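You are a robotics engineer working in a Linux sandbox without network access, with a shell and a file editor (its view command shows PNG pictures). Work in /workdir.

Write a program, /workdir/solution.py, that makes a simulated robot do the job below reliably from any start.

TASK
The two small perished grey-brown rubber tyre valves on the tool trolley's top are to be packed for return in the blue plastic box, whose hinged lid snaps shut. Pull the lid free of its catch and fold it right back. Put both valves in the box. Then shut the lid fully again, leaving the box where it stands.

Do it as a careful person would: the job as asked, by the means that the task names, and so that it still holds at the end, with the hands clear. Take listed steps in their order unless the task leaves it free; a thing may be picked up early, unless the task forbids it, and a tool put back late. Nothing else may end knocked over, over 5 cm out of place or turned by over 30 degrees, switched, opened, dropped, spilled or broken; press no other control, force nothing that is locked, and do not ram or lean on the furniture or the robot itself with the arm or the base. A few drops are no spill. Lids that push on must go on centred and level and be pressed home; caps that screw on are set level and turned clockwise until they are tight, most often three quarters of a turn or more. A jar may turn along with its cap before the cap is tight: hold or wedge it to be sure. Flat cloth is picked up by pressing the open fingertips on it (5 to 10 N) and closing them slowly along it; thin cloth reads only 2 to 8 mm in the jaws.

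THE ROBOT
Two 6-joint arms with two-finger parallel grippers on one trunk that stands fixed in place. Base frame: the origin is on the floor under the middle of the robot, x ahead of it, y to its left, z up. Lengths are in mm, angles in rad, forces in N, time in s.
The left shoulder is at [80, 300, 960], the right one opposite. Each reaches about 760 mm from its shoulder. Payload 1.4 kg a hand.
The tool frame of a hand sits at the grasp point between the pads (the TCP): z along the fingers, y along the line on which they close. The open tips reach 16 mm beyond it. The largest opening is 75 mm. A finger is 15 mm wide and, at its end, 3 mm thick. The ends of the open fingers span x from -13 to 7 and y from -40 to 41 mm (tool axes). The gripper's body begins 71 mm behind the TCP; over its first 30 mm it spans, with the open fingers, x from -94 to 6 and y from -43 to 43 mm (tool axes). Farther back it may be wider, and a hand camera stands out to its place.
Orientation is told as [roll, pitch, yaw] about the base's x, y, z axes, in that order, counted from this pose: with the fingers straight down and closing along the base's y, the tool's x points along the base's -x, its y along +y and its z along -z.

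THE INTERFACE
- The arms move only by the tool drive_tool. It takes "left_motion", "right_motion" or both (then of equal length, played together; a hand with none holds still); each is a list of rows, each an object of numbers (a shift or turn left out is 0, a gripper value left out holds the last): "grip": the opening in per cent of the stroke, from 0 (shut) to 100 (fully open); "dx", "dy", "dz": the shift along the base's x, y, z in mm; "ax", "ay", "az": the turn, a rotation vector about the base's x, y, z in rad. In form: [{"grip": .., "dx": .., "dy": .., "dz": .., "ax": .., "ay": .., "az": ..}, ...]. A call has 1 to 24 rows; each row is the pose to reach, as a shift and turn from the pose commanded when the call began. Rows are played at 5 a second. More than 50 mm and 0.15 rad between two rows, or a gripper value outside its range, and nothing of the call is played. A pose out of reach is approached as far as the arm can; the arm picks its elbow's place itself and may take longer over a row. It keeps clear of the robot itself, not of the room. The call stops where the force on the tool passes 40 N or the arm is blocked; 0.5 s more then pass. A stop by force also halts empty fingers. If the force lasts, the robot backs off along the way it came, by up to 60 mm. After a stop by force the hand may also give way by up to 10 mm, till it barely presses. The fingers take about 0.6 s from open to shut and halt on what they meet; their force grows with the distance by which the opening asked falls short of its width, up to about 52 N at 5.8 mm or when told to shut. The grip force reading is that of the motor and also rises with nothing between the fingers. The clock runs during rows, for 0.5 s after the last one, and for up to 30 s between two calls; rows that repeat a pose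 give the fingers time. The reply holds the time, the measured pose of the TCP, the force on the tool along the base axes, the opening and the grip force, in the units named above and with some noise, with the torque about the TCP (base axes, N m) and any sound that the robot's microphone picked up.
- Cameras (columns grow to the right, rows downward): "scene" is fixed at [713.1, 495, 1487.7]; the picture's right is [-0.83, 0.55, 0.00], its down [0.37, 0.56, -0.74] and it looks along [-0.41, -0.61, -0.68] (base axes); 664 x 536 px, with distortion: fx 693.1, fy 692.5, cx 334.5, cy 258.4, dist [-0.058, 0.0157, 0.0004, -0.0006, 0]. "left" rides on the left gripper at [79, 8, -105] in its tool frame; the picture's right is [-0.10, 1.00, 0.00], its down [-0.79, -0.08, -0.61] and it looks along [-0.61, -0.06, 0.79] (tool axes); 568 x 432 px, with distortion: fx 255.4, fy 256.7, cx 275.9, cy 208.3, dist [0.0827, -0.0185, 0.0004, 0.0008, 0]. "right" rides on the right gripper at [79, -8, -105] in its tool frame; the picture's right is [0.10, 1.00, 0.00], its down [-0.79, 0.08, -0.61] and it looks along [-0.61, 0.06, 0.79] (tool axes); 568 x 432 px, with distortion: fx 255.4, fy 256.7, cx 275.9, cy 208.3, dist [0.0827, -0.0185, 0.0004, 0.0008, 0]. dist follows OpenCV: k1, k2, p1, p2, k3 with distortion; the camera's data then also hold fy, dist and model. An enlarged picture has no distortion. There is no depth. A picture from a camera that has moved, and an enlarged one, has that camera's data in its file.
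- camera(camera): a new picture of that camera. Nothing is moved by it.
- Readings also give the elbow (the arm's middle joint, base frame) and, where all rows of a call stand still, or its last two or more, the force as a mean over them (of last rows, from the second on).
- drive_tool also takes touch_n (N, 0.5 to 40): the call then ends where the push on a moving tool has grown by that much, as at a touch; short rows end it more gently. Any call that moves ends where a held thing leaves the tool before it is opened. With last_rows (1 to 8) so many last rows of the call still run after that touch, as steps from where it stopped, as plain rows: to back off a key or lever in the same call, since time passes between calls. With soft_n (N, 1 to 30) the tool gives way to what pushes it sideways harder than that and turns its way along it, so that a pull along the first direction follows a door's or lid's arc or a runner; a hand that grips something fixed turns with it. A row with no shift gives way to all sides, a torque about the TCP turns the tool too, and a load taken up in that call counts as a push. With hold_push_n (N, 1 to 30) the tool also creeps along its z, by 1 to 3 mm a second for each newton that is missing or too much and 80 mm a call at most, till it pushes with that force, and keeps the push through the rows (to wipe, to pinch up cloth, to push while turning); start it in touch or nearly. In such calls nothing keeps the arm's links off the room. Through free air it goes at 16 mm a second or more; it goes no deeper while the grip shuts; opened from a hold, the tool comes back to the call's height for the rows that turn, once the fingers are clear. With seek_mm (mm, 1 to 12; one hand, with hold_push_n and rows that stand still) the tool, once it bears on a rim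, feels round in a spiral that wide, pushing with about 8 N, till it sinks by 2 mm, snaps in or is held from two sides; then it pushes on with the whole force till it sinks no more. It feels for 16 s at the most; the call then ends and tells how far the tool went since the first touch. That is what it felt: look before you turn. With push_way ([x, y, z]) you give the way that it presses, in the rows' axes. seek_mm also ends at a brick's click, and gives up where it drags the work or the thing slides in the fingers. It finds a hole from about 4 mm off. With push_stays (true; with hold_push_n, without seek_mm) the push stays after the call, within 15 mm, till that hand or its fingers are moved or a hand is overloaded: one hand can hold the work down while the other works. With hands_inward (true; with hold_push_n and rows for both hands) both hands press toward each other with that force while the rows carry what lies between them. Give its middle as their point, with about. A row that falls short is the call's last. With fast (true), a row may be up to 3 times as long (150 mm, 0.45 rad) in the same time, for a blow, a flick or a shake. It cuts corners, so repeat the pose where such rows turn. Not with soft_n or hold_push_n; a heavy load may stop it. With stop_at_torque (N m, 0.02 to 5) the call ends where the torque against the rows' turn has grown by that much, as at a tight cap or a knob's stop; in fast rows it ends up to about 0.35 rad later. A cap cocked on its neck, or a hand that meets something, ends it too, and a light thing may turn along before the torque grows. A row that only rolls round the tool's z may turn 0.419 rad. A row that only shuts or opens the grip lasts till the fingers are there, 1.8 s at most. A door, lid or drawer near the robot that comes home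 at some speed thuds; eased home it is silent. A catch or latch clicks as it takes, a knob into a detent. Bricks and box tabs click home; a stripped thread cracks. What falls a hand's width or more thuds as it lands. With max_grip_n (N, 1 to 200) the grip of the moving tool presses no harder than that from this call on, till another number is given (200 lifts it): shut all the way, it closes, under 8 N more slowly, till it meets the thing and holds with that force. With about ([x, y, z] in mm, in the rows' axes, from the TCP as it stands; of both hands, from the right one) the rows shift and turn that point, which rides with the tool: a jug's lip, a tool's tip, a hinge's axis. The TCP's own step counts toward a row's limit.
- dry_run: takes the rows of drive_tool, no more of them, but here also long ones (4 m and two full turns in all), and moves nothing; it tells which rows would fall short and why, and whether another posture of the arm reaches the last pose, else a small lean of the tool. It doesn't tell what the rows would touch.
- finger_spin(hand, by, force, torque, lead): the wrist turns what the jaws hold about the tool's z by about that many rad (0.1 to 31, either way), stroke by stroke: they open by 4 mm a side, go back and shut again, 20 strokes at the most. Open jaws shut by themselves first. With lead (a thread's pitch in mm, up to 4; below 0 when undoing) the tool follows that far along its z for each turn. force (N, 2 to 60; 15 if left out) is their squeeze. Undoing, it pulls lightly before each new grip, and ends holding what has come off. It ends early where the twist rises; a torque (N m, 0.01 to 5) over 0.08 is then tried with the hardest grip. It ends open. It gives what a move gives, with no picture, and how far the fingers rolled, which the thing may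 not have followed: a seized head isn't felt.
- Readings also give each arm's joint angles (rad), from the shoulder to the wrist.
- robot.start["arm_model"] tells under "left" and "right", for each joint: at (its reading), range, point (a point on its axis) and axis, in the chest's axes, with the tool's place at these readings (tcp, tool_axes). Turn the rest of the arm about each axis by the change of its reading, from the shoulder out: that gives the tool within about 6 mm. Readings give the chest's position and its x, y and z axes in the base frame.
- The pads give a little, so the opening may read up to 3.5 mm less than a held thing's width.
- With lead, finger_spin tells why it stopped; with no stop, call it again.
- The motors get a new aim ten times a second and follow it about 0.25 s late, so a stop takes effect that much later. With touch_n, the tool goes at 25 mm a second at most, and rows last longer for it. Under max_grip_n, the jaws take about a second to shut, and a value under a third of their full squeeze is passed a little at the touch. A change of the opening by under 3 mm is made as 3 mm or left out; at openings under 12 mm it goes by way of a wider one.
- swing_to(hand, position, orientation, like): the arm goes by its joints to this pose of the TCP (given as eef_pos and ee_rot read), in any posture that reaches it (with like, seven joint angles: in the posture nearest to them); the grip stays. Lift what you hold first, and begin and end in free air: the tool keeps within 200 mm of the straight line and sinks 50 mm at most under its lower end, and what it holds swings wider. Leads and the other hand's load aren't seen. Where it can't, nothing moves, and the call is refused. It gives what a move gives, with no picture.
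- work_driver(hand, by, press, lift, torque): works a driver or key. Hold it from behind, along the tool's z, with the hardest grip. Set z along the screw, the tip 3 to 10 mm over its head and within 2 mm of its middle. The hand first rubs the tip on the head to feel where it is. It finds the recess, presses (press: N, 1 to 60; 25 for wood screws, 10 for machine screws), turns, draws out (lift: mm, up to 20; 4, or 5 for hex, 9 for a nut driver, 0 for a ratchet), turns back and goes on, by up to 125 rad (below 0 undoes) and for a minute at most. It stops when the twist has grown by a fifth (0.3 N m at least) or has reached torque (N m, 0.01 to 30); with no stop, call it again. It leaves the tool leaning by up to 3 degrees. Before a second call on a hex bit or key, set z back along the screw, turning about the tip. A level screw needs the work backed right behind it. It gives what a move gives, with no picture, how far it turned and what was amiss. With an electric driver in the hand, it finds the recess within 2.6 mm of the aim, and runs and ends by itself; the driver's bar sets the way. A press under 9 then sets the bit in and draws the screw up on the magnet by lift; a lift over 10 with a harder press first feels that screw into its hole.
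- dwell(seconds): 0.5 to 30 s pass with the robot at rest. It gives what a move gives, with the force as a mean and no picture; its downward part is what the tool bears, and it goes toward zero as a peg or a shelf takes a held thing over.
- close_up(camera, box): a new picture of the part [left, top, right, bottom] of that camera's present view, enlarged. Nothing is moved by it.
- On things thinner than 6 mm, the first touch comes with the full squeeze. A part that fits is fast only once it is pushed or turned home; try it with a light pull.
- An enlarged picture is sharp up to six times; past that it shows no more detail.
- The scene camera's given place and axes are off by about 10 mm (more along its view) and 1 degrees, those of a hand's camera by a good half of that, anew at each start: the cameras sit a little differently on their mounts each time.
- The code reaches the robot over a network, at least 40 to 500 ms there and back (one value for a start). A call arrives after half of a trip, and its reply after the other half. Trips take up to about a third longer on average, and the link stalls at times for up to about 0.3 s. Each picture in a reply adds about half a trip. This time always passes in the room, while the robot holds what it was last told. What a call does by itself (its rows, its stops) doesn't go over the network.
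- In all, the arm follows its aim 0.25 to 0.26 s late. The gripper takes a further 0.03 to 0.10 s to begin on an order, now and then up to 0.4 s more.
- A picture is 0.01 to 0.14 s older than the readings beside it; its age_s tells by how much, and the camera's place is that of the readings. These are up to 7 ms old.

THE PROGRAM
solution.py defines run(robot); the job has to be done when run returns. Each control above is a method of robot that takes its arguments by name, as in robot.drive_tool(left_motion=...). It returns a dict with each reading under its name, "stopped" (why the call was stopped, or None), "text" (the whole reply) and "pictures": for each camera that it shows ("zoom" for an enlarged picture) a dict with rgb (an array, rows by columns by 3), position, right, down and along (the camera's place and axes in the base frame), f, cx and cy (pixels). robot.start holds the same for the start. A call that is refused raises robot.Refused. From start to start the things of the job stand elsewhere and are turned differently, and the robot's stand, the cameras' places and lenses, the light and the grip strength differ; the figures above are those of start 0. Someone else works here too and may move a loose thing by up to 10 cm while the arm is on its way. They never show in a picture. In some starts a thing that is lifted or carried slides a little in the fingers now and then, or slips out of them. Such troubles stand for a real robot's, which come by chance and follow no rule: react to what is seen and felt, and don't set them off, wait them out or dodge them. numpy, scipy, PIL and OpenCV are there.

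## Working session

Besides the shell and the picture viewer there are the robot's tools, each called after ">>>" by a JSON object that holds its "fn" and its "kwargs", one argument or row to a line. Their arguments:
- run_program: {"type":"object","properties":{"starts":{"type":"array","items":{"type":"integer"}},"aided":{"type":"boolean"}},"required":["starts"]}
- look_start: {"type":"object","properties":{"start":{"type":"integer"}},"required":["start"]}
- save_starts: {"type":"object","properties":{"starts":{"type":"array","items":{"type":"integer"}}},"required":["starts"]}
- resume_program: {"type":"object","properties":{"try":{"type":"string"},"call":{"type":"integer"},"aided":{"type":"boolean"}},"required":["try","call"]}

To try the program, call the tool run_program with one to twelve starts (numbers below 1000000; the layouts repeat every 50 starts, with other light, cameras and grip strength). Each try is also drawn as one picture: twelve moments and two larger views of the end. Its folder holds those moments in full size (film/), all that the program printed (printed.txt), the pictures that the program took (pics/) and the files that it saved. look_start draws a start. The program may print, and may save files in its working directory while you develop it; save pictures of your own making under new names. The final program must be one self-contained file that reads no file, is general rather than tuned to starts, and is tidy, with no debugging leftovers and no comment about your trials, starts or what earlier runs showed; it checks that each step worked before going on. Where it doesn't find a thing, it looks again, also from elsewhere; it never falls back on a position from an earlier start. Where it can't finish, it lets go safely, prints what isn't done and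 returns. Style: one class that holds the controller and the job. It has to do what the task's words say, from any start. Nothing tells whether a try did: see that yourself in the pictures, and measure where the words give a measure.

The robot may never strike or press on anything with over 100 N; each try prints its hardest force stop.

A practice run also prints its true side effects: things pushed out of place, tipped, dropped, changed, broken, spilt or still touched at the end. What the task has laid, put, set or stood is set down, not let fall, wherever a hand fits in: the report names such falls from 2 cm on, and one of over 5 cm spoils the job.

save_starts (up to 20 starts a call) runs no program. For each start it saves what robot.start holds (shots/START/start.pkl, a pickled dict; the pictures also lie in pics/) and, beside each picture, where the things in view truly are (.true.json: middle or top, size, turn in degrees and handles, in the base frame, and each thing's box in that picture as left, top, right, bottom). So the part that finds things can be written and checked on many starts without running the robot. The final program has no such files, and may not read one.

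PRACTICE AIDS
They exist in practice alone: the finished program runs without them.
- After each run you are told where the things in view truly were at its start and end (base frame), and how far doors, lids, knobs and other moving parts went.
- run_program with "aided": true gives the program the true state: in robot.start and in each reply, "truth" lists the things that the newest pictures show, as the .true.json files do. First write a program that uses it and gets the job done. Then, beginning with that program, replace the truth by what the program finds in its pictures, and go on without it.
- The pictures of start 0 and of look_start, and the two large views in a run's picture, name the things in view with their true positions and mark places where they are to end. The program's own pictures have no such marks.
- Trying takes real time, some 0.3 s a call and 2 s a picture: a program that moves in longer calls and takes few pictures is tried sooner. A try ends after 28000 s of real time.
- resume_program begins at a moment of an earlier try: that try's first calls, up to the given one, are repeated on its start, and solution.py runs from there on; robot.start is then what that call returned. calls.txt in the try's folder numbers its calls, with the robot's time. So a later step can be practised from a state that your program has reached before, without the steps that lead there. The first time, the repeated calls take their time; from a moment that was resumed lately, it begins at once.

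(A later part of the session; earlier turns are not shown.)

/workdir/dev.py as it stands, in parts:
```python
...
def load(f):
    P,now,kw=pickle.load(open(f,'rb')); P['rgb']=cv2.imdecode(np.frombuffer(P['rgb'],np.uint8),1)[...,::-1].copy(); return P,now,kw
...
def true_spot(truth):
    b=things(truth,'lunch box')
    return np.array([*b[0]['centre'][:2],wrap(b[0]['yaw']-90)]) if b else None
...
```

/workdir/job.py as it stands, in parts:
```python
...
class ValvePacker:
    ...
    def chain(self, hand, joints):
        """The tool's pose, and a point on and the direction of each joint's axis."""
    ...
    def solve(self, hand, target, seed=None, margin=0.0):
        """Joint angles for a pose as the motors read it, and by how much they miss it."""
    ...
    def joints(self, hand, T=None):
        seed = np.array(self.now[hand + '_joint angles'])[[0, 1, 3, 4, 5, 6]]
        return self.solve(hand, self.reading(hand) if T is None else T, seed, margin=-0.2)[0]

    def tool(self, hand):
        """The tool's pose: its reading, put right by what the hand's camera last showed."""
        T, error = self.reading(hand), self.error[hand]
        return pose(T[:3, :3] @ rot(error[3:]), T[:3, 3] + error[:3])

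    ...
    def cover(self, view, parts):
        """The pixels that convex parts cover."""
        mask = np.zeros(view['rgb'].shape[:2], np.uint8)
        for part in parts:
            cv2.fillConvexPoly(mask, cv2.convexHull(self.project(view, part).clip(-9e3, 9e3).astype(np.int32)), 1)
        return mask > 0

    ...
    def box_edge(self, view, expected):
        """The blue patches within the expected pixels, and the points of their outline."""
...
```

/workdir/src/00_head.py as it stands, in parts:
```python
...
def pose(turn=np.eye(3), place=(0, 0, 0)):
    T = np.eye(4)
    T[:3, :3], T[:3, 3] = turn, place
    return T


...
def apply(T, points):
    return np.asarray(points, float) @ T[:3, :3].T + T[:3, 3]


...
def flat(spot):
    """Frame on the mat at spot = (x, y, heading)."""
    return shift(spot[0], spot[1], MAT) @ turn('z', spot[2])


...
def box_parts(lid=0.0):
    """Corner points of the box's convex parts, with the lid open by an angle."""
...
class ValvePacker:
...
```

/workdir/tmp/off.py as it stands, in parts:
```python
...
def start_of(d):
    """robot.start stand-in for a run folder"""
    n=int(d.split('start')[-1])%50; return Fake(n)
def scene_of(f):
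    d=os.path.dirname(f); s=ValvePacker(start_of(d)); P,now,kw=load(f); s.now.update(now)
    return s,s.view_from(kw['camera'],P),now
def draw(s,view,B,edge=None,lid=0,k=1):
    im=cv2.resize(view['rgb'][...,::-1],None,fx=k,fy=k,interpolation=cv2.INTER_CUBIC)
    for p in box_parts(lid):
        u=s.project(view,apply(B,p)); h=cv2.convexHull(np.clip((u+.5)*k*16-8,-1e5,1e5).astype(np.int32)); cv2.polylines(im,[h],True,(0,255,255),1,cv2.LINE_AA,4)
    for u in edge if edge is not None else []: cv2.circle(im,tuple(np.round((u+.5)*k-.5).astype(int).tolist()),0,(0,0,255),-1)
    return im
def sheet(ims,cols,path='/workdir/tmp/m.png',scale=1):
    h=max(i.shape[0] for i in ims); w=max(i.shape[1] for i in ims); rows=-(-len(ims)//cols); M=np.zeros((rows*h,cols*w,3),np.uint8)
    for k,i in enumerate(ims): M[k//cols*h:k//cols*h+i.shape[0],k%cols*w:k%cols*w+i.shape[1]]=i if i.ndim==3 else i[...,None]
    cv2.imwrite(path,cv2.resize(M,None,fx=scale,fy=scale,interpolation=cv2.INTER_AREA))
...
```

>>> {"fn": "run_program", "kwargs": {
  "starts": [150,153,155,159,166],
  "aided": true
}}

```text
start 150: the program ran to its end; ended at 42 s after 35 calls; force stops 0; side effects: none; picture: runs/038_start150/film.png
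truly, at the start (base frame, mm): lunch box lid middle [470.0, 136.0, 837.0], turned to -0.0 degrees (shut 0.0, open 105.0); perished snap-in valve middle [523.0, -150.0, 779.0], turned -133.0 degrees; perished snap-in valve middle [523.0, -199.0, 779.0], turned -172.0 degrees; leak finder bottle middle [520.0, -295.0, 865.0], turned -110.0 degrees; lunch box middle [470.0, 139.0, 791.0], turned 2.0 degrees; paste brush middle [643.0, -123.0, 778.0], turned -98.0 degrees; sockets drawer middle [488.0, -5.0, 676.0], slid to 0.0 (shut 0.0, open 349.0); spanners drawer middle [488.0, -5.0, 601.0], slid to 0.0 (shut 0.0, open 349.0)
truly, at the end (base frame, mm): lunch box lid middle [470.0, 136.0, 837.0], turned to -0.0 degrees (shut 0.0, open 105.0); perished snap-in valve middle [523.0, -150.0, 779.0], turned -133.0 degrees; perished snap-in valve middle [523.0, -199.0, 779.0], turned -172.0 degrees; lunch box middle [470.0, 139.0, 791.0], turned 2.0 degrees; sockets drawer middle [488.0, -5.0, 676.0], slid to 0.0 (shut 0.0, open 349.0); paste brush middle [643.0, -123.0, 778.0], turned -98.0 degrees; long tyre lever middle [740.0, -5.0, 777.0], turned -88.0 degrees; leak finder bottle middle [520.0, -295.0, 865.0], turned -110.0 degrees; spanners drawer middle [488.0, -5.0, 601.0], slid to 0.0 (shut 0.0, open 349.0)
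truly, parts that move: lunch box lid turns from 0 (shut) to 105 (open) degrees: -0 at the start, -0 to -0 on the way, -0 at the end; sockets drawer slides from 0 (shut) to 349 (open) mm: 0 at the start, 0 to 0 on the way, 0 at the end; spanners drawer slides from 0 (shut) to 349 (open) mm: 0 at the start, 0 to 0 on the way, 0 at the end; valves drawer slides from 0 (shut) to 349 (open) mm: 0 at the start, 0 to 0 on the way, 0 at the end

start 153: the program ran to its end; ended at 48 s after 35 calls; force stops 0; side effects: none; picture: runs/038_start153/film.png
truly, at the start (base frame, mm): lunch box lid middle [461.0, 204.0, 837.0], turned to -0.0 degrees (shut 0.0, open 105.0); perished snap-in valve middle [523.0, -100.0, 779.0], turned -133.0 degrees; perished snap-in valve middle [523.0, -149.0, 779.0], turned -172.0 degrees; leak finder bottle middle [520.0, -245.0, 865.0], turned -110.0 degrees; lunch box middle [459.0, 206.0, 791.0], turned 53.0 degrees; paste brush middle [643.0, -73.0, 778.0], turned -98.0 degrees; sockets drawer middle [488.0, 45.0, 676.0], slid to 0.0 (shut 0.0, open 349.0); spanners drawer middle [488.0, 45.0, 601.0], slid to 0.0 (shut 0.0, open 349.0); long tyre lever middle [740.0, 45.0, 777.0], turned -88.0 degrees
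truly, at the end (base frame, mm): lunch box lid middle [461.0, 204.0, 837.0], turned to -0.0 degrees (shut 0.0, open 105.0); perished snap-in valve middle [523.0, -100.0, 779.0], turned -133.0 degrees; perished snap-in valve middle [523.0, -149.0, 779.0], turned -172.0 degrees; lunch box middle [459.0, 206.0, 791.0], turned 53.0 degrees; sockets drawer middle [488.0, 45.0, 676.0], slid to 0.0 (shut 0.0, open 349.0); paste brush middle [643.0, -73.0, 778.0], turned -98.0 degrees; leak finder bottle middle [520.0, -245.0, 865.0], turned -110.0 degrees; spanners drawer middle [488.0, 45.0, 601.0], slid to 0.0 (shut 0.0, open 349.0); long tyre lever middle [740.0, 45.0, 777.0], turned -88.0 degrees
truly, parts that move: lunch box lid turns from 0 (shut) to 105 (open) degrees: -0 at the start, -0 to -0 on the way, -0 at the end; sockets drawer slides from 0 (shut) to 349 (open) mm: 0 at the start, 0 to 0 on the way, 0 at the end; spanners drawer slides from 0 (shut) to 349 (open) mm: 0 at the start, 0 to 0 on the way, 0 at the end

start 155: the program ran to its end; ended at 43 s after 35 calls; force stops 0; side effects: none; picture: runs/038_start155/film.png
truly, at the start (base frame, mm): lunch box lid middle [540.0, 117.0, 837.0], turned to -0.0 degrees (shut 0.0, open 105.0); perished snap-in valve middle [573.0, -100.0, 779.0], turned -133.0 degrees; perished snap-in valve middle [573.0, -149.0, 779.0], turned -172.0 degrees; leak finder bottle middle [570.0, -245.0, 865.0], turned -110.0 degrees; lunch box middle [543.0, 117.0, 791.0], turned -87.0 degrees; sockets drawer middle [538.0, 45.0, 676.0], slid to 0.0 (shut 0.0, open 349.0); paste brush middle [693.0, -73.0, 778.0], turned -98.0 degrees; spanners drawer middle [538.0, 45.0, 601.0], slid to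 0.0 (shut 0.0, open 349.0)
truly, at the end (base frame, mm): lunch box lid middle [540.0, 117.0, 837.0], turned to -0.0 degrees (shut 0.0, open 105.0); perished snap-in valve middle [573.0, -100.0, 779.0], turned -133.0 degrees; perished snap-in valve middle [573.0, -149.0, 779.0], turned -172.0 degrees; lunch box middle [543.0, 117.0, 791.0], turned -87.0 degrees; sockets drawer middle [538.0, 45.0, 676.0], slid to 0.0 (shut 0.0, open 349.0); paste brush middle [693.0, -73.0, 778.0], turned -98.0 degrees; leak finder bottle middle [570.0, -245.0, 865.0], turned -110.0 degrees; long tyre lever middle [790.0, 45.0, 777.0], turned -88.0 degrees; spanners drawer middle [538.0, 45.0, 601.0], slid to 0.0 (shut 0.0, open 349.0)
truly, parts that move: lunch box lid turns from 0 (shut) to 105 (open) degrees: -0 at the start, -0 to -0 on the way, -0 at the end; sockets drawer slides from 0 (shut) to 349 (open) mm: 0 at the start, 0 to 0 on the way, 0 at the end; spanners drawer slides from 0 (shut) to 349 (open) mm: 0 at the start, 0 to 0 on the way, 0 at the end

start 159: the program ran to its end; ended at 41 s after 35 calls; force stops 0; side effects: none; picture: runs/038_start159/film.png
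truly, at the start (base frame, mm): lunch box lid middle [583.0, 201.0, 837.0], turned to -0.0 degrees (shut 0.0, open 105.0); perished snap-in valve middle [523.0, -100.0, 779.0], turned -133.0 degrees; perished snap-in valve middle [523.0, -149.0, 779.0], turned -172.0 degrees; leak finder bottle middle [520.0, -245.0, 865.0], turned -110.0 degrees; lunch box middle [585.0, 200.0, 791.0], turned -122.0 degrees; paste brush middle [643.0, -73.0, 778.0], turned -98.0 degrees; sockets drawer middle [488.0, 45.0, 676.0], slid to 0.0 (shut 0.0, open 349.0); spanners drawer middle [488.0, 45.0, 601.0], slid to 0.0 (shut 0.0, open 349.0); long tyre lever middle [740.0, 45.0, 777.0], turned -88.0 degrees
truly, at the end (base frame, mm): lunch box lid middle [583.0, 201.0, 837.0], turned to -0.0 degrees (shut 0.0, open 105.0); perished snap-in valve middle [523.0, -100.0, 779.0], turned -133.0 degrees; perished snap-in valve middle [523.0, -149.0, 779.0], turned -172.0 degrees; lunch box middle [585.0, 200.0, 791.0], turned -122.0 degrees; paste brush middle [643.0, -73.0, 778.0], turned -98.0 degrees; sockets drawer middle [488.0, 45.0, 676.0], slid to 0.0 (shut 0.0, open 349.0); long tyre lever middle [740.0, 45.0, 777.0], turned -88.0 degrees; leak finder bottle middle [520.0, -245.0, 865.0], turned -110.0 degrees
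truly, parts that move: lunch box lid turns from 0 (shut) to 105 (open) degrees: -0 at the start, -0 to -0 on the way, -0 at the end; sockets drawer slides from 0 (shut) to 349 (open) mm: 0 at the start, 0 to 0 on the way, 0 at the end; spanners drawer slides from 0 (shut) to 349 (open) mm: 0 at the start, 0 to 0 on the way, 0 at the end

start 166: the program ran to its end; ended at 52 s after 35 calls; force stops 0; side effects: none; picture: runs/038_start166/film.png
truly, at the start (base frame, mm): lunch box lid middle [463.0, 110.0, 837.0], turned to -0.0 degrees (shut 0.0, open 105.0); perished snap-in valve middle [473.0, -50.0, 779.0], turned -133.0 degrees; perished snap-in valve middle [473.0, -99.0, 779.0], turned -172.0 degrees; leak finder bottle middle [470.0, -195.0, 865.0], turned -110.0 degrees; lunch box middle [460.0, 110.0, 791.0], turned 95.0 degrees; sockets drawer middle [438.0, 95.0, 676.0], slid to 0.0 (shut 0.0, open 349.0); paste brush middle [593.0, -23.0, 778.0], turned -98.0 degrees; spanners drawer middle [438.0, 95.0, 601.0], slid to 0.0 (shut 0.0, open 349.0); long tyre lever middle [690.0, 95.0, 777.0], turned -88.0 degrees; fire hose door middle [551.0, -584.0, 1152.0], turned to 0.0 degrees (shut 0.0, open 70.0); valves drawer middle [431.0, 95.0, 510.0], slid to 0.0 (shut 0.0, open 349.0)
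truly, at the end (base frame, mm): lunch box lid middle [463.0, 110.0, 837.0], turned to -0.0 degrees (shut 0.0, open 105.0); perished snap-in valve middle [473.0, -50.0, 779.0], turned -133.0 degrees; perished snap-in valve middle [473.0, -99.0, 779.0], turned -172.0 degrees; lunch box middle [460.0, 110.0, 791.0], turned 95.0 degrees; leak finder bottle middle [470.0, -195.0, 865.0], turned -110.0 degrees; paste brush middle [593.0, -23.0, 778.0], turned -98.0 degrees; sockets drawer middle [438.0, 95.0, 676.0], slid to 0.0 (shut 0.0, open 349.0); long tyre lever middle [690.0, 95.0, 777.0], turned -88.0 degrees; spanners drawer middle [438.0, 95.0, 601.0], slid to 0.0 (shut 0.0, open 349.0)
truly, parts that move: lunch box lid turns from 0 (shut) to 105 (open) degrees: -0 at the start, -0 to -0 on the way, -0 at the end; sockets drawer slides from 0 (shut) to 349 (open) mm: 0 at the start, 0 to 0 on the way, 0 at the end; spanners drawer slides from 0 (shut) to 349 (open) mm: 0 at the start, 0 to 0 on the way, 0 at the end; fire hose door turns from 0 (shut) to 70 (open) degrees: 0 at the start, 0 to 0 on the way, 0 at the end; valves drawer slides from 0 (shut) to 349 (open) mm: 0 at the start, 0 to 0 on the way, 0 at the end
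```

```bash
cd /workdir && cat > tmp/err.py <<'E'
from off import *
out=[];ims=[]
for d in sorted(glob.glob('/workdir/runs/038_*')):
    print(d)
    for f in sorted(glob.glob(d+'/p*.pkl')):
        s,v,now=scene_of(f); h=v['camera']; spot=true_spot(now['truth'])
        if spot is None: continue
        B=flat(spot); T=s.tool(h)
        mask,edge=s.box_edge(v,s.cover(v,[apply(B,p) for p in box_parts()]))
        if len(edge)<30: print('few'); continue
        cam=lambda x:pose(T[:3,:3]@rot(np.radians(x[3:])),T[:3,3]+x[:3])@v['mount']
        t=time.time(); x,C,miss=s.fit(v,edge,lambda x:inv(cam(x))@B,np.diag([15,15,15,4,4,4.])**2)
        q=s.joints(h); Tt=cam(x)@inv(v['mount']); dq=s.solve(h,Tt,q,-1)[0]-q
        print(h[0],'q',np.degrees(q).round(0),'dp',x[:3],'dr',x[3:],'dq',np.degrees(dq),'sd',np.sqrt(np.diag(C))[[0,3]],'in %.2f n %d'%((abs(miss)<1).mean(),len(miss)))
        out.append((d,h,q,x,C,T,v['mount'])); v['pose']=cam(x); ims.append(draw(s,v,B,edge))
pickle.dump(out,open('/workdir/tmp/err.pkl','wb')); sheet(ims[:16],4,scale=.7); print(time.time()-t)
E
cd tmp && python err.py
```

```text
/workdir/runs/038_start150
l q [21. 10. 78. 76. 90. -0.] dp [10.3  5.   3.9] dr [-1.8 -0.9  3. ] dq [-0.2  1.1 -2.1  0.   1.7 -3.2] sd [2.8 0.8] in 0.99 n 189
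l q [22. 34. 61. 77. 90. -0.] dp [-2.1 -3.9  5.7] dr [-4.8 -1.7  3.6] dq [ 2.9 -2.   1.9 -1.6  5.3 -0.9] sd [1.7 0.8] in 0.65 n 253
l q [19. 29. 58. 84. 90. 48.] dp [6.1 4.1 1.3] dr [-2.5 -2.1  3.6] dq [ 0.8  2.7 -4.9  2.6  3.4 -2.8] sd [2.4 0.6] in 1.00 n 190
l q [18. 25. 67. 81. 89. 92.] dp [-1.7  6.1 -0.5] dr [-0.9 -2.9  3.2] dq [ 0.5  0.9 -1.8  1.9  2.9 -2.7] sd [2.  0.6] in 0.98 n 237
l q [ 32.  -2. 107.  52. 106.  78.] dp [1.5 9.2 2.4] dr [-0.9 -2.3  3.2] dq [-0.1 -0.  -0.8  1.1  2.4 -3.2] sd [1.4 0.5] in 1.00 n 193
l q [ 21. -12. 119.  40.  90.  -0.] dp [8.2 3.4 5.2] dr [-1.6 -0.8  3.4] dq [ 0.2  0.7 -1.4 -0.1  1.7 -3.2] sd [1.3 0.3] in 0.99 n 202
l q [ 11.  -2. 108.  51.  74. -77.] dp [ 3.9 -7.8  4.2] dr [-0.8  0.5  3.3] dq [ 1.8 -0.  -0.5 -0.7  1.4 -1.3] sd [1.8 0.5] in 0.95 n 259
l q [ 25.  25.  66.  81.  90. -92.] dp [ 1.3 -7.   3.1] dr [-1.   0.1  3. ] dq [ 0.9 -0.5  0.3 -0.8  0.2 -2.2] sd [4.  0.8] in 0.96 n 200
l q [ 24.  29.  60.  83.  90. -48.] dp [ 7.5 -5.1  3.1] dr [-1.5 -0.4  3.4] dq [ 0.8  0.5 -1.2 -0.7  0.8 -2.7] sd [2.1 0.5] in 0.86 n 291
l q [22. 11. 78. 76. 90.  0.] dp [9.8 3.7 3.2] dr [-1.6 -0.9  3.3] dq [-0.   1.  -1.9 -0.1  1.5 -3.3] sd [3.  0.8] in 0.99 n 190
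r q [47. 33. 51. 71. 90.  0.] dp [  1.8 -10.8  -5. ] dr [-1.1  1.2 -2.1] dq [-1.4 -0.9  2.4 -0.2 -1.7 -3.4] sd [3.  0.7] in 1.00 n 193
r q [45. 39. 52. 66. 89. 48.] dp [-3.2 -5.3 -4.4] dr [ 0.6  1.2 -2.5] dq [-0.2 -0.1  0.7  0.6 -0.5 -2.6] sd [1.8 0.7] in 0.99 n 237
r q [44. 46. 38. 76. 89. 93.] dp [-1.1 -3.7 -4.2] dr [ 1.3  1.1 -2. ] dq [-0.6  1.2 -1.4  1.5 -1.4 -2.6] sd [1.4 0.6] in 1.00 n 194
r q [28. 21. 99. 26. 61. 55.] dp [-3.8 -2.  -4.8] dr [ 0.8  0.6 -1.7] dq [ 0.1  0.1  0.3  0.7  0.  -2.1] sd [1.8 1. ] in 0.97 n 201
r q [ 47.  13. 102.  25.  90.   0.] dp [ 0.  -7.5 -8.3] dr [-0.2  1.5 -2.2] dq [-0.6  0.3  0.9  0.4 -0.6 -2.7] sd [1.3 0.4] in 0.99 n 225
r q [ 49.  38.  53.  65.  91. -58.] dp [ 5.9 -9.3 -5.3] dr [-1.9  0.  -2. ] dq [-1.6  0.4 -0.   1.2 -1.5 -3.4] sd [3.  0.7] in 0.98 n 225
/workdir/runs/038_start153
l q [13. 12. 74. 83. 90.  0.] dp [5.  4.1 7.6] dr [ 0.  -5.1 -1. ] dq [-1.  -3.7  2.9 -4.3 -0.2  0. ] sd [4.  0.8] in 0.96 n 248
l q [13. 33. 62. 82. 90.  0.] dp [ 3.8 -0.6  2.2] dr [-0.6 -5.6 -1.3] dq [ 0.1 -5.3  7.3 -7.5  0.6  1.4] sd [1.7 0.4] in 0.96 n 267
l q [11. 21. 72. 79. 89. 47.] dp [2.5 4.1 6. ] dr [ 3.  -4.  -0.9] dq [-0.4 -4.6  4.9 -5.2  0.8  0.6] sd [4.  1.1] in 1.00 n 195
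l q [10. 17. 76. 78. 90. 91.] dp [-0.5  3.7  8. ] dr [ 4.6 -1.3 -1.1] dq [ 0.1 -4.7  4.7 -4.6  1.5  1.2] sd [2.5 0.7] in 0.95 n 194
l q [ 25.  -9. 113.  52. 106.  79.] dp [-2.2  2.2 16.5] dr [ 4.9 -1.5 -2.8] dq [ 0.1 -5.4  2.7 -2.5  0.6  1.4] sd [1.8 0.6] in 0.98 n 194
l q [ 14. -18. 124.  42.  90.   0.] dp [ 2.2 -0.3 16.8] dr [-0.4 -4.9 -1.3] dq [ 0.1 -3.9  0.6 -1.6  0.5  1.3] sd [1.8 0.4] in 0.99 n 233
l q [  1.  -8. 113.  52.  73. -79.] dp [ 0.7  1.3 14.2] dr [-3.9 -0.7  0.2] dq [-0.2 -3.3  1.  -1.8  0.   0.7] sd [2.4 0.6] in 0.98 n 196
l q [ 17.  17.  78.  77.  91. -92.] dp [-4.8 -5.5  9. ] dr [-5.3  0.7 -1.6] dq [ 1.4 -5.3  5.6 -5.6  0.9  2.9] sd [3.2 0.9] in 1.00 n 213
l q [ 16.  21.  71.  80.  90. -47.] dp [ 1.6 -5.8  6.2] dr [-3.9 -3.2 -1. ] dq [ 0.9 -4.1  4.4 -5.3  0.5  1.8] sd [2.6 0.6] in 1.00 n 218
l q [13. 11. 75. 82. 90. -0.] dp [5.2 2.6 8.3] dr [ 0.  -5.  -0.7] dq [-0.8 -3.4  2.3 -4.  -0.2 -0.1] sd [4.1 0.7] in 0.94 n 249
r q [52. 38. 47. 67. 90. -0.] dp [-8.6  3.1  3.8] dr [-0.3 -1.5  3.5] dq [ 0.7 -3.   4.5 -3.   0.1  4.1] sd [2.  0.6] in 0.93 n 222
r q [50. 43. 46. 62. 89. 48.] dp [-8.6  8.3  6.8] dr [-1.  -1.   3.2] dq [ 1.3 -1.9  2.5 -1.9  0.7  4.3] sd [2.1 0.4] in 1.00 n 214
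r q [49. 52. 29. 76. 89. 93.] dp [-4.4  8.8  4.7] dr [-2.   0.1  3. ] dq [ 1.1 -3.7  6.9 -5.2  0.5  4.1] sd [2.  0.5] in 0.99 n 242
r q [35. 29. 87. 29. 63. 57.] dp [-6.4  1.1  9.4] dr [-1.6 -0.5  2.7] dq [ 0.3 -2.7  3.3 -2.6 -0.2  3.8] sd [1.6 0.4] in 0.92 n 223
r q [52. 23. 89. 28. 90.  0.] dp [-8.3 -0.5  4.1] dr [-0.7 -1.6  4. ] dq [ 0.2 -2.6  3.5 -2.5 -0.6  4.1] sd [1.1 0.4] in 0.90 n 209
r q [ 54.  42.  49.  61.  91. -58.] dp [-7.  -1.1  2.6] dr [ 1.1 -0.3  3.3] dq [ 0.6 -2.4  3.8 -2.4  0.7  3.7] sd [1.8 0.4] in 1.00 n 225
/workdir/runs/038_start155
l q [21. 20. 68. 72. 90.  0.] dp [-3.6  5.8 -3.5] dr [ 0.3  4.2 -1. ] dq [-0.9  3.2 -4.2  5.2 -0.6  0.2] sd [3.8 0.7] in 1.00 n 184
l q [21. 39. 53. 71. 90.  0.] dp [-4.7  3.9 -2.4] dr [ 0.2  4.4 -0.8] dq [-0.4  4.7 -7.7  7.5 -0.3  0.4] sd [2.1 0.4] in 0.98 n 250
l q [19. 33. 57. 75. 89. 48.] dp [-1.4  5.  -3.7] dr [-2.5  2.9 -0.7] dq [-0.8  4.  -5.9  5.7 -0.7 -0.1] sd [2.7 0.7] in 1.00 n 227
l q [18. 39. 46. 83. 89. 92.] dp [-5.4  4.7 -5. ] dr [-3.4 -0.3 -0.5] dq [-0.3  2.6 -4.   4.8  0.1  0.2] sd [3.6 0.9] in 0.97 n 212
l q [ 29.  14.  89.  53. 105.  76.] dp [ 2.8  7.9 -7.4] dr [-4.3  1.3  0.3] dq [-1.4  3.7 -4.4  5.  -0.6 -0.4] sd [2.5 0.5] in 1.00 n 206
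l q [ 21.   5. 103.  39.  90.   0.] dp [-1.5  5.8 -7.5] dr [ 0.9  4.9 -0.8] dq [-1.3  3.5 -3.9  5.3 -1.6 -0.4] sd [1.9 0.4] in 1.00 n 221
l q [ 12.  14.  90.  52.  75. -76.] dp [-6.3  3.5 -6.9] dr [ 4.3  1.4 -1.8] dq [-0.2  2.8 -3.5  5.4  0.2  0.4] sd [2.3 0.8] in 0.98 n 237
l q [ 23.  38.  47.  83.  91. -92.] dp [-9.4  6.9 -4.5] dr [ 4.2  1.1 -0.8] dq [ 0.1  2.3 -3.3  5.2  1.2  1. ] sd [2.8 0.8] in 0.89 n 199
l q [ 23.  32.  58.  74.  91. -48.] dp [-6.6  5.5 -5.5] dr [ 3.1  2.7 -0.6] dq [-0.4  2.7 -3.6  5.  -0.2  0.2] sd [3. 1.] in 1.00 n 230
l q [21. 20. 68. 72. 90. -0.] dp [-4.7  3.7 -4.5] dr [ 0.2  4.3 -0.7] dq [-0.5  3.1 -3.8  5.  -0.4  0.3] sd [3.9 0.7] in 1.00 n 183
r q [41. 34. 52. 65. 90. -0.] dp [-8.  -0.4 -0.7] dr [-0.8  0.4 -2.3] dq [ 0.6 -1.6  2.6 -0.6 -0.5 -1.8] sd [3.2 0.6] in 0.99 n 193
r q [39. 41. 51. 60. 89. 48.] dp [-5.   0.   1.5] dr [-0.5  1.5 -2.4] dq [ 0.   0.2 -0.9  1.3 -1.4 -2.4] sd [2.  0.6] in 0.99 n 247
r q [38. 48. 37. 71. 89. 92.] dp [-5.1  2.3  1.8] dr [ 0.2  0.8 -2.5] dq [ 0.3  0.4 -1.3  1.  -0.7 -2.2] sd [3.1 0.6] in 1.00 n 199
r q [23. 28. 89. 29. 62. 57.] dp [-6.8 -2.6  2. ] dr [-0.9  0.8 -2.4] dq [-0.2 -1.4  1.8 -0.7 -1.2 -2.4] sd [2.3 0.7] in 1.00 n 204
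r q [41. 21. 92. 27. 90.  0.] dp [-6.6 -3.3 -1.7] dr [-1.1  0.7 -2.5] dq [ 0.1 -1.   1.4  0.3 -1.  -2.4] sd [1.3 0.4] in 0.97 n 219
r q [ 43.  40.  53.  59.  91. -58.] dp [-3.  -2.9  0.5] dr [-1.6 -0.1 -2.1] dq [-0.2  0.  -0.7  2.  -1.1 -2.3] sd [2.7 0.8] in 1.00 n 202
/workdir/runs/038_start159
l q [11. 25. 60. 75. 90. -0.] dp [-6.  -4.9  4. ] dr [-0.6  0.2 -0.4] dq [ 1.1 -0.7  0.1  0.9  0.9  1.4] sd [3.  0.7] in 1.00 n 224
l q [11. 46. 40. 78. 90. -0.] dp [-7.1 -4.2  2.9] dr [-0.4 -0.3 -0.5] dq [ 0.8 -2.9  4.5 -1.9  0.6  1.3] sd [1.7 0.4] in 0.99 n 284
l q [ 9. 39. 47. 78. 90. 48.] dp [-4.4 -7.1  3.1] dr [ 0.5 -0.5 -0.3] dq [ 1.  -1.9  2.6 -1.4  0.3  1.3] sd [2.8 0.8] in 1.00 n 215
l q [ 8. 33. 57. 74. 89. 92.] dp [ 3.7 -6.4  6.4] dr [-0.6  0.  -0.2] dq [ 0.8  2.7 -6.1  3.9  0.2  1. ] sd [3.9 1.2] in 0.98 n 209
l q [ 19.  18.  84.  53. 105.  75.] dp [-2.4 -5.7  4. ] dr [ 0.4  0.2 -0.7] dq [ 0.8 -0.5 -0.1  0.4  0.   1.4] sd [1.9 0.6] in 1.00 n 198
l q [11.  9. 99. 40. 90. -0.] dp [-6.6 -7.   3.7] dr [-0.6  0.6 -0.2] dq [ 1.6 -0.6 -0.4  1.6  1.5  1.6] sd [1.6 0.4] in 0.98 n 256
l q [  3.  18.  85.  53.  75. -75.] dp [-7.1  1.2  3.1] dr [-0.3  0.7 -0.3] dq [ 0.2 -1.7  1.5  0.   0.8  0.5] sd [2.  0.6] in 1.00 n 196
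l q [ 14.  33.  57.  74.  91. -92.] dp [-8.1  5.1  3.2] dr [-1.1  0.5 -0.7] dq [-0.2 -3.7  5.4 -2.8  0.4  0.5] sd [2.8 0.9] in 1.00 n 219
l q [ 13.  39.  47.  78.  91. -48.] dp [-9.6 -1.5  2. ] dr [-0.8 -0.  -0.3] dq [ 0.7 -3.9  6.1 -2.8  0.7  0.9] sd [2.4 0.6] in 0.98 n 215
l q [11. 25. 61. 75. 90. -0.] dp [-5.7 -7.7  4. ] dr [-0.7  0.5 -0.2] dq [ 1.5 -0.2 -0.8  1.4  1.2  1.6] sd [3.  0.7] in 1.00 n 220
r q [43. 40. 51. 52. 90.  0.] dp [ 9.7 -5.4 -7.8] dr [-0.2  2.4 -1.9] dq [-1.1  4.4 -6.7  4.7 -0.7 -2.8] sd [2.  0.5] in 0.96 n 202
r q [42. 51. 40. 53. 89. 49.] dp [  4.2  -6.3 -12.7] dr [ 1.9  1.4 -2.4] dq [-0.6  3.7 -5.2  3.9 -0.  -2.9] sd [1.6 0.4] in 0.98 n 223
r q [41. 47. 52. 47. 88. 93.] dp [  0.7  -5.3 -15. ] dr [ 2.9 -0.6 -2.3] dq [-0.3  2.9 -3.5  3.6  0.4 -2.7] sd [1.4 0.6] in 0.99 n 250
r q [29. 49. 55. 40. 64. 59.] dp [  3.5  -3.7 -10.9] dr [ 2.3  1.1 -1.2] dq [-0.4  3.8 -6.   5.1  0.1 -2.7] sd [1.1 0.4] in 0.99 n 239
r q [44. 43. 58. 39. 90.  0.] dp [10.1 -5.6 -9.6] dr [-0.4  2.4 -1.8] dq [-1.2  4.1 -6.   4.4 -1.1 -2.8] sd [1.1 0.4] in 0.92 n 224
r q [ 46.  51.  41.  52.  91. -58.] dp [ 7.9  1.3 -7.9] dr [-2.4  1.2 -2.2] dq [ -0.5   9.2 -16.7  10.2  -0.5  -2.5] sd [1.7 0.5] in 0.99 n 227
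/workdir/runs/038_start166
l q [25. 11. 77. 76. 90.  0.] dp [-8.4 -2.5  1.9] dr [ 0.9  1.7 -0.1] dq [ 0.6  0.3 -1.   2.3 -0.8  0.7] sd [5.2 0.8] in 1.00 n 190
l q [25. 35. 60. 78. 90.  0.] dp [-7.9 -1.   1.8] dr [1.  1.2 0. ] dq [ 0.2 -0.4  0.3  1.3 -1.   0.2] sd [1.5 0.4] in 1.00 n 227
l q [23. 21. 73. 75. 89. 48.] dp [ 0.  -5.3  3.3] dr [-0.6  2.4  0.3] dq [ 0.2  3.  -5.   4.  -1.3 -0.2] sd [1.6 0.6] in 1.00 n 238
l q [22. 25. 65. 81. 90. 92.] dp [ 2.8 -1.3  3.2] dr [-1.4  1.6  0.3] dq [-0.7  2.7 -4.6  3.3 -1.7 -1. ] sd [3.5 0.8] in 0.99 n 204
l q [ 36.  -2. 107.  52. 106.  78.] dp [ 1.2 -0.4  0.9] dr [-1.3  2.2  0.5] dq [-1.2  1.8 -2.5  2.3 -2.3 -1.1] sd [2.3 0.5] in 0.98 n 222
l q [ 26. -11. 118.  40.  90.   0.] dp [-7.7 -2.5 -1.6] dr [1.2 1.9 0.3] dq [ 0.5  0.4 -0.5  2.1 -1.   0.1] sd [1.9 0.4] in 0.98 n 223
l q [ 15.  -1. 107.  51.  74. -78.] dp [-8.9  4.4 -1.4] dr [ 1.8 -0.7 -0.2] dq [-1.  -0.6  0.3  2.2 -1.4 -1.3] sd [2.6 0.7] in 1.00 n 201
l q [ 29.  25.  66.  81.  91. -92.] dp [-6.5  8.7  1.3] dr [ 1.8 -1.  -0. ] dq [-1.1 -0.4 -0.1  2.4 -1.  -1.1] sd [2.7 0.6] in 0.98 n 196
l q [ 28.  21.  72.  74.  91. -48.] dp [-9.2  4.   0.1] dr [ 2.4 -0.   0.3] dq [-0.6 -0.6  0.5  1.9 -1.8 -0.9] sd [3.2 1. ] in 0.98 n 251
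l q [25. 11. 77. 76. 90.  0.] dp [-8.9 -3.6  1.7] dr [0.8 1.8 0.2] dq [ 0.8  0.4 -1.   2.4 -0.7  0.6] sd [5.3 0.8] in 1.00 n 188
r q [46. 38. 40. 82. 90.  0.] dp [-1.   1.4 -6.7] dr [ 0.5  1.8 -3.1] dq [ 0.7  2.3 -2.6  2.   0.8 -2.4] sd [4.4 0.8] in 1.00 n 188
r q [44. 40. 47. 73. 89. 48.] dp [-0.1  2.4 -7.8] dr [ 1.2  0.7 -3.5] dq [ 0.6  2.8 -3.5  2.   0.5 -2.9] sd [2.3 0.5] in 1.00 n 252
r q [43. 36. 56. 69. 89. 93.] dp [ 3.6  2.1 -8.1] dr [ 1.5 -0.1 -3.5] dq [-0.1  3.8 -5.1  2.8  0.  -3.6] sd [1.8 0.5] in 1.00 n 199
r q [ 25.  15. 107.  25.  60.  54.] dp [ 1.9  5.7 -7.2] dr [ 1.1  0.5 -2.9] dq [ 1.   2.1 -1.9  0.7  0.8 -2.6] sd [2.1 0.7] in 1.00 n 221
r q [ 46.   7. 109.  24.  90.   0.] dp [ 1.6  2.8 -8.4] dr [ 0.4  2.  -3.4] dq [ 0.8  2.5 -1.8  1.4  1.  -2.8] sd [1.3 0.4] in 0.98 n 220
r q [ 48.  39.  48.  72.  91. -58.] dp [ 1.  -1.1 -6.7] dr [-1.7  1.6 -3.3] dq [ 0.2  2.2 -2.5  2.6  0.6 -3.1] sd [3.  0.8] in 1.00 n 216
0.12776827812194824
```

View /workdir/tmp/m.png

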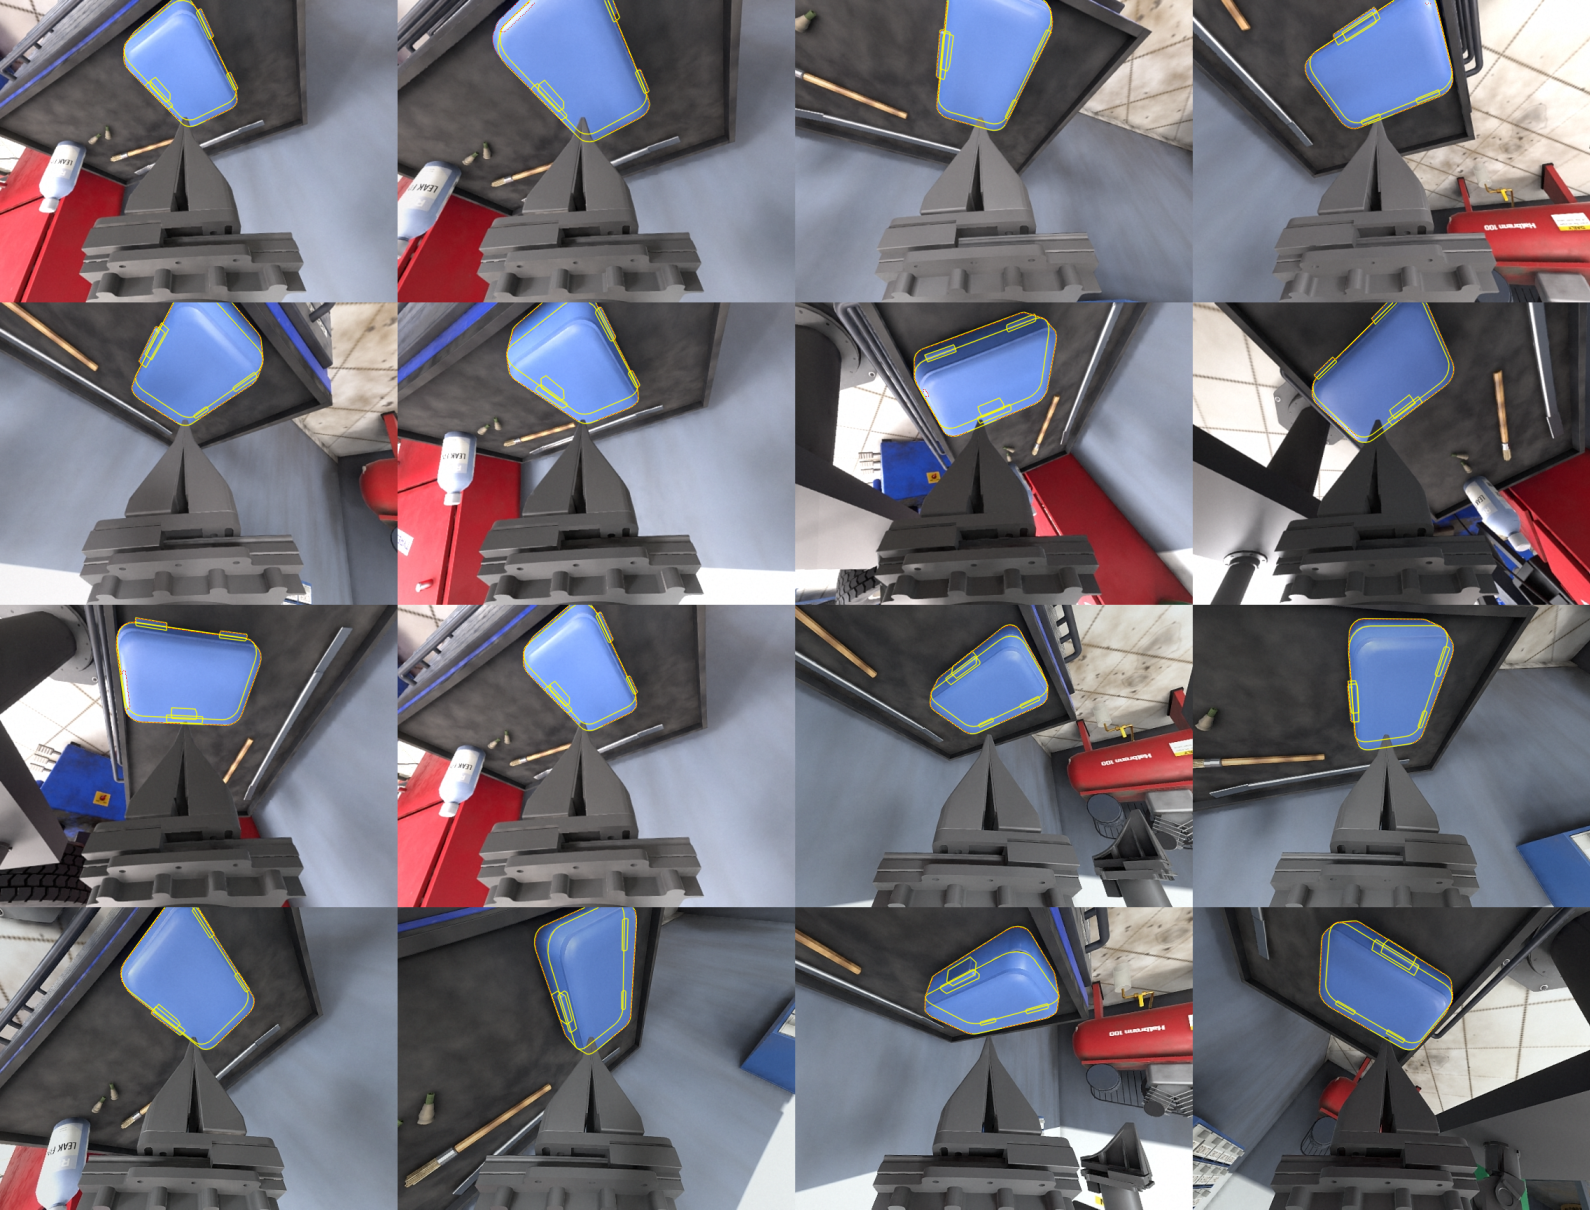

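```bash
cd /workdir/tmp && cat > err2.py <<'E'
from off import *
from scipy.optimize import least_squares
out=pickle.load(open('/workdir/tmp/err.pkl','rb')); allp=[]
for d in sorted({o[0] for o in out}):
    s=ValvePacker(start_of(d))
    for h in('left','right'):
        O=[o for o in out if o[0]==d and o[1]==h]
        def err(p,o):
            _,_,q,x,C,T,M=o; A=s.chain(h,q+np.radians(p[:6]))[0]@M@pose(rot(np.radians(p[9:12])),p[6:9])@inv(M)
            return np.r_[A[:3,3]-T[:3,3],np.degrees(Rotation.from_matrix(T[:3,:3].T@A[:3,:3]).as_rotvec())]-x
        W=[np.linalg.cholesky(inv(o[4]+np.diag([.7,.7,.7,.12,.12,.12])**2)).T for o in O]
        f=lambda p:np.r_[np.concatenate([w@err(p,o) for w,o in zip(W,O)]),p/np.array([3]*6+[4]*3+[.5]*3)]
        r=least_squares(f,np.zeros(12),loss='soft_l1'); p=r.x
        E=np.array([err(p,o) for o in O]); wr=np.array([norm(w@e) for w,e in zip(W,E)])
        tip=[ (s.chain(h,o[2]+np.radians(p[:6]))[0]-o[5])[:3,3] for o in O]
        print(d[-3:],h[0],'dq',p[:6],'mount',p[6:9],p[9:],'rms',np.sqrt((E**2).mean(0)),'chi',wr,'tip',np.mean(tip,0))
E
python err2.py
```

```text
150 l dq [ 0.8 -0.2  0.3 -0.2  1.7 -2.7] mount [2.6 4.1 3.6] [-0.8  0.6  0.3] rms [3.6 2.5 1.1 0.9 0.4 0.2] chi [ 2.4 10.   2.1  1.2  1.2  1.4  1.6  1.4  1.7  1.1] tip [0.3 1.  0.3]
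150 r dq [-0.6  0.4 -0.1  0.9 -0.5 -2.6] mount [ 0.6 -3.1 -1.5] [0.2 0.2 0. ] rms [1.5 1.5 0.8 0.4 0.4 0.2] chi [1.7 2.  1.5 1.5 1.5 1.2] tip [ 0.9 -5.8 -4. ]
153 l dq [ 0.3 -2.7  2.5 -3.6  0.6  1.2] mount [ 1.8  1.3 -1.2] [-1.   0.1 -0.1] rms [3.3 2.3 5.2 0.8 0.5 0.3] chi [ 2.   8.8  3.3  1.8 11.3 11.7  7.1  3.2  4.8  1.8] tip [ 3.4 -1.1  5.3]
153 r dq [ 0.2 -0.   0.6 -1.7 -0.4  3.6] mount [ 2.1  0.6 -9.5] [-0.1  0.1  0.1] rms [2.1 1.2 2.2 0.4 0.5 0.3] chi [0.8 1.1 4.  2.2 2.6 2.6] tip [0.1 6.8 0.7]
155 l dq [-0.6  0.5 -0.5  3.1  0.   0.2] mount [-0.7  1.6  4.4] [ 0.7 -0.4 -0.2] rms [3.  1.9 1.8 0.8 0.6 0.2] chi [2.4 2.6 2.7 4.2 5.6 5.  2.  3.3 1.5 0.9] tip [-8.6  7.6 -3.6]
155 r dq [-0.3  0.3  0.2  0.  -1.2 -2.4] mount [ 2.8  1.9 -5.8] [0.1 0.3 0. ] rms [1.4 0.9 0.8 0.3 0.3 0.2] chi [1.  0.7 0.8 1.3 1.3 1.3] tip [-1.  -0.9 -3.8]
159 l dq [ 0.2 -0.6  0.6 -0.3  0.1  0.7] mount [-5.3  0.1 -4.7] [0.3 0.2 0.2] rms [1.5 1.4 1.4 0.4 0.4 0.2] chi [1.6 1.9 1.6 0.8 1.2 1.8 1.1 2.  2.  1.6] tip [-1.5 -1.3  1.4]
159 r dq [-0.5  1.6 -2.5  3.2 -0.4 -2.6] mount [-3.4 -2.4  7.4] [ 0.  -0.2 -0.1] rms [1.2 1.6 1.5 0.5 0.3 0.2] chi [1.6 2.6 1.9 1.9 1.9 1.8] tip [ 0.3 -6.4 -6.2]
166 l dq [-0.9 -0.1  0.1  1.2 -1.5 -1. ] mount [-7.4  1.6 -1.3] [ 0.4 -0.1  0.1] rms [1.5 1.2 1.  0.5 0.2 0.2] chi [1.9 2.1 2.2 1.8 1.9 1.9 1.5 2.8 2.  0.9] tip [-3.7  4.1 -0.6]
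166 r dq [ 0.3  0.8 -0.8  1.1  1.  -3. ] mount [ 4.  -1.7  4.2] [0.4 0.3 0. ] rms [1.6 0.3 1.2 0.5 0.2 0.1] chi [1.4 1.  1.6 0.9 2.9 1.5] tip [-0.1 -2.3 -4.1]
```

```bash
cd /workdir/tmp && sed -e 's/A=s.chain(h,q+np.radians(p\[:6\]))\[0\]@M/A=shift(*p[12:15])@s.chain(h,q+np.radians(p[:6]))[0]@shift(*p[15:18])@M/' -e 's/+\[.5\]\*3)/+[.5]*3+[SB]*3+[ST]*3)/' -e 's/np.zeros(12)/np.zeros(18)/' -e "s/'tip',np.mean(tip,0)/'base',p[12:15],'tool',p[15:]/" -e "s/^out=/SB,ST=map(float,sys.argv[1:3]);out=/" -e "s/'rms',np.sqrt((E\*\*2).mean(0)),//" err2.py > err3.py && python err3.py 15 0.1; echo; python err3.py 0.1 15
```

```text
150 l dq [ 1.3 -0.3  1.1 -0.7  1.8 -2.2] mount [1.9 1.7 4.6] [-1.   0.8  0.4  2.9  2.7  6.1 -0.   0.   0. ] chi [2.1 9.6 1.5 1.  0.6 1.1 1.2 1.3 1.7 1.2] base [2.9 2.7 6.1] tool [-0.  0.  0.]
150 r dq [-0.5 -0.2  0.1  1.5 -0.6 -2.5] mount [ 0.7 -2.1 -3.9] [ 0.   0.1 -0.   4.9  2.1 -5.5  0.   0.  -0. ] chi [1.5 1.6 1.3 0.8 0.7 1.3] base [ 4.9  2.1 -5.5] tool [ 0.  0. -0.]
153 l dq [ 1.1  0.3 -0.7 -4.4  1.1  2.1] mount [2.4 4.2 1.5] [ -0.3  -0.   -0.2 -20.5   8.7   1.2  -0.    0.   -0. ] chi [1.8 2.  1.2 1.2 1.5 0.9 1.3 1.9 1.5 1.7] base [-20.5   8.7   1.2] tool [-0.  0. -0.]
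153 r dq [-0.2  1.4 -0.2 -2.8 -0.2  3.1] mount [ 1.9 -1.5 -4.6] [  0.2   0.2   0.1 -11.5  -4.9  10.2   0.    0.   -0. ] chi [0.8 1.6 2.3 0.4 2.1 1.1] base [-11.5  -4.9  10.2] tool [ 0.  0. -0.]
155 l dq [ 0.1 -0.3  0.3  4.2 -0.2  0.9] mount [-2.4  0.2  1.6] [ 0.2 -0.2 -0.1 14.8  2.  -0.7 -0.  -0.   0. ] chi [2.3 0.8 1.6 4.1 1.9 1.7 1.5 2.8 2.1 0.8] base [14.8  2.  -0.7] tool [-0. -0.  0.]
155 r dq [-0.8  0.4  0.2 -0.1 -1.3 -2.9] mount [ 2.7  1.8 -5.2] [ 0.2  0.3  0.  -4.1  3.2  0.8  0.   0.  -0. ] chi [0.9 0.8 0.7 0.8 1.3 1.2] base [-4.1  3.2  0.8] tool [ 0.  0. -0.]
159 l dq [-0.4 -0.3  0.9 -1.1  0.   0.1] mount [-5.  -1.1 -2. ] [ 0.5  0.1  0.2 -4.9 -3.9  5.5  0.  -0.  -0. ] chi [1.8 1.4 1.3 0.9 0.9 1.5 1.  1.9 2.1 1.4] base [-4.9 -3.9  5.5] tool [ 0. -0. -0.]
159 r dq [-0.2  0.9 -0.2  2.1 -0.3 -2.4] mount [-3.5 -1.1  2.8] [-0.3 -0.2 -0.1  7.4  2.6  3.4 -0.  -0.   0. ] chi [1.7 1.7 1.5 1.6 1.5 1.2] base [7.4 2.6 3.4] tool [-0. -0.  0.]
166 l dq [-0.4 -0.2  0.7  1.  -1.5 -0.4] mount [-7.4  0.3 -1.4] [ 0.3 -0.   0.1  4.9  2.1  3.4  0.  -0.  -0. ] chi [1.9 2.6 1.7 1.2 1.2 0.7 1.6 2.  2.2 1. ] base [4.9 2.1 3.4] tool [ 0. -0. -0.]
166 r dq [-0.1  0.3 -0.5  1.9  0.5 -3.3] mount [ 4.3 -1.   1.3] [ 0.2  0.3 -0.   4.1  5.8 -3.7  0.   0.   0. ] chi [1.1 0.8 1.  0.9 0.6 1.1] base [ 4.1  5.8 -3.7] tool [0. 0. 0.]

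150 l dq [ 0.8 -0.3  0.4 -0.3  1.7 -2.5] mount [0.2 0.3 0.2] [-0.8  0.5  0.4  0.  -0.   0.  -5.8  2.5  0.4] chi [ 2.4 10.1  2.2  1.3  1.3  1.3  1.5  1.5  1.7  1.1] base [ 0. -0.  0.] tool [-5.8  2.5  0.4]
150 r dq [-0.6  0.4 -0.1  0.9 -0.5 -2.7] mount [ 0.1 -0.2 -0.1] [ 0.1  0.1  0.   0.   0.  -0.   3.5  0.3  0.7] chi [1.7 2.  1.6 1.6 1.5 1.2] base [ 0.  0. -0.] tool [3.5 0.3 0.7]
153 l dq [ 0.3 -2.6  2.4 -3.6  0.7  1.3] mount [ 0.1  0.  -0.1] [-1.   0.  -0.  -0.   0.  -0.  -0.5  2.  -2. ] chi [ 2.   8.8  3.3  1.8 11.2 11.6  7.   3.3  4.9  1.7] base [-0.  0. -0.] tool [-0.5  2.  -2. ]
153 r dq [ 0.2  0.2  0.4 -1.8 -0.4  3.6] mount [ 0.2  0.  -0.6] [-0.2  0.   0.1 -0.  -0.  -0.   5.4  1.7 -8.4] chi [0.8 0.9 3.9 2.2 2.6 2.6] base [-0. -0. -0.] tool [ 5.4  1.7 -8.4]
155 l dq [-0.6  0.3 -0.4  3.1  0.   0.1] mount [-0.   0.1  0.3] [ 0.7 -0.3 -0.2  0.  -0.   0.  -3.9 -1.4  2.8] chi [2.4 2.5 2.6 4.3 5.5 4.9 2.2 3.2 1.7 0.8] base [ 0. -0.  0.] tool [-3.9 -1.4  2.8]
155 r dq [-0.3  0.5  0.1  0.  -1.2 -2.5] mount [ 0.2  0.1 -0.4] [ 0.1  0.2  0.1 -0.   0.  -0.   2.2  2.8 -6.3] chi [1.  0.6 0.7 1.3 1.3 1.3] base [-0.  0. -0.] tool [ 2.2  2.8 -6.3]
159 l dq [ 0.2 -0.5  0.5 -0.3  0.1  0.5] mount [-0.4 -0.  -0.4] [ 0.3  0.3  0.2 -0.   0.  -0.   3.1 -5.2 -4. ] chi [1.6 1.9 1.7 0.7 1.4 1.7 1.  2.1 2.  1.6] base [-0.  0. -0.] tool [ 3.1 -5.2 -4. ]
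159 r dq [-0.5  1.4 -2.4  3.2 -0.4 -2.6] mount [-0.2 -0.2  0.5] [-0.  -0.1 -0.1  0.   0.   0.  -2.9 -3.3  7.9] chi [1.7 2.7 1.8 1.8 1.9 1.7] base [0. 0. 0.] tool [-2.9 -3.3  7.9]
166 l dq [-1.  -0.   0.1  1.1 -1.5 -1.1] mount [-0.5  0.1 -0.1] [ 0.4  0.   0.1  0.  -0.   0.   0.1 -7.4 -2.1] chi [1.9 2.1 2.1 1.8 1.9 1.9 1.6 2.8 2.  0.9] base [ 0. -0.  0.] tool [ 0.1 -7.4 -2.1]
166 r dq [ 0.3  0.6 -0.6  1.1  0.9 -3.1] mount [ 0.3 -0.1  0.3] [ 0.5  0.2  0.   0.   0.   0.  -0.8  4.5  5. ] chi [1.4 1.  1.5 0.9 2.7 1.7] base [0. 0. 0.] tool [-0.8  4.5  5. ]
```

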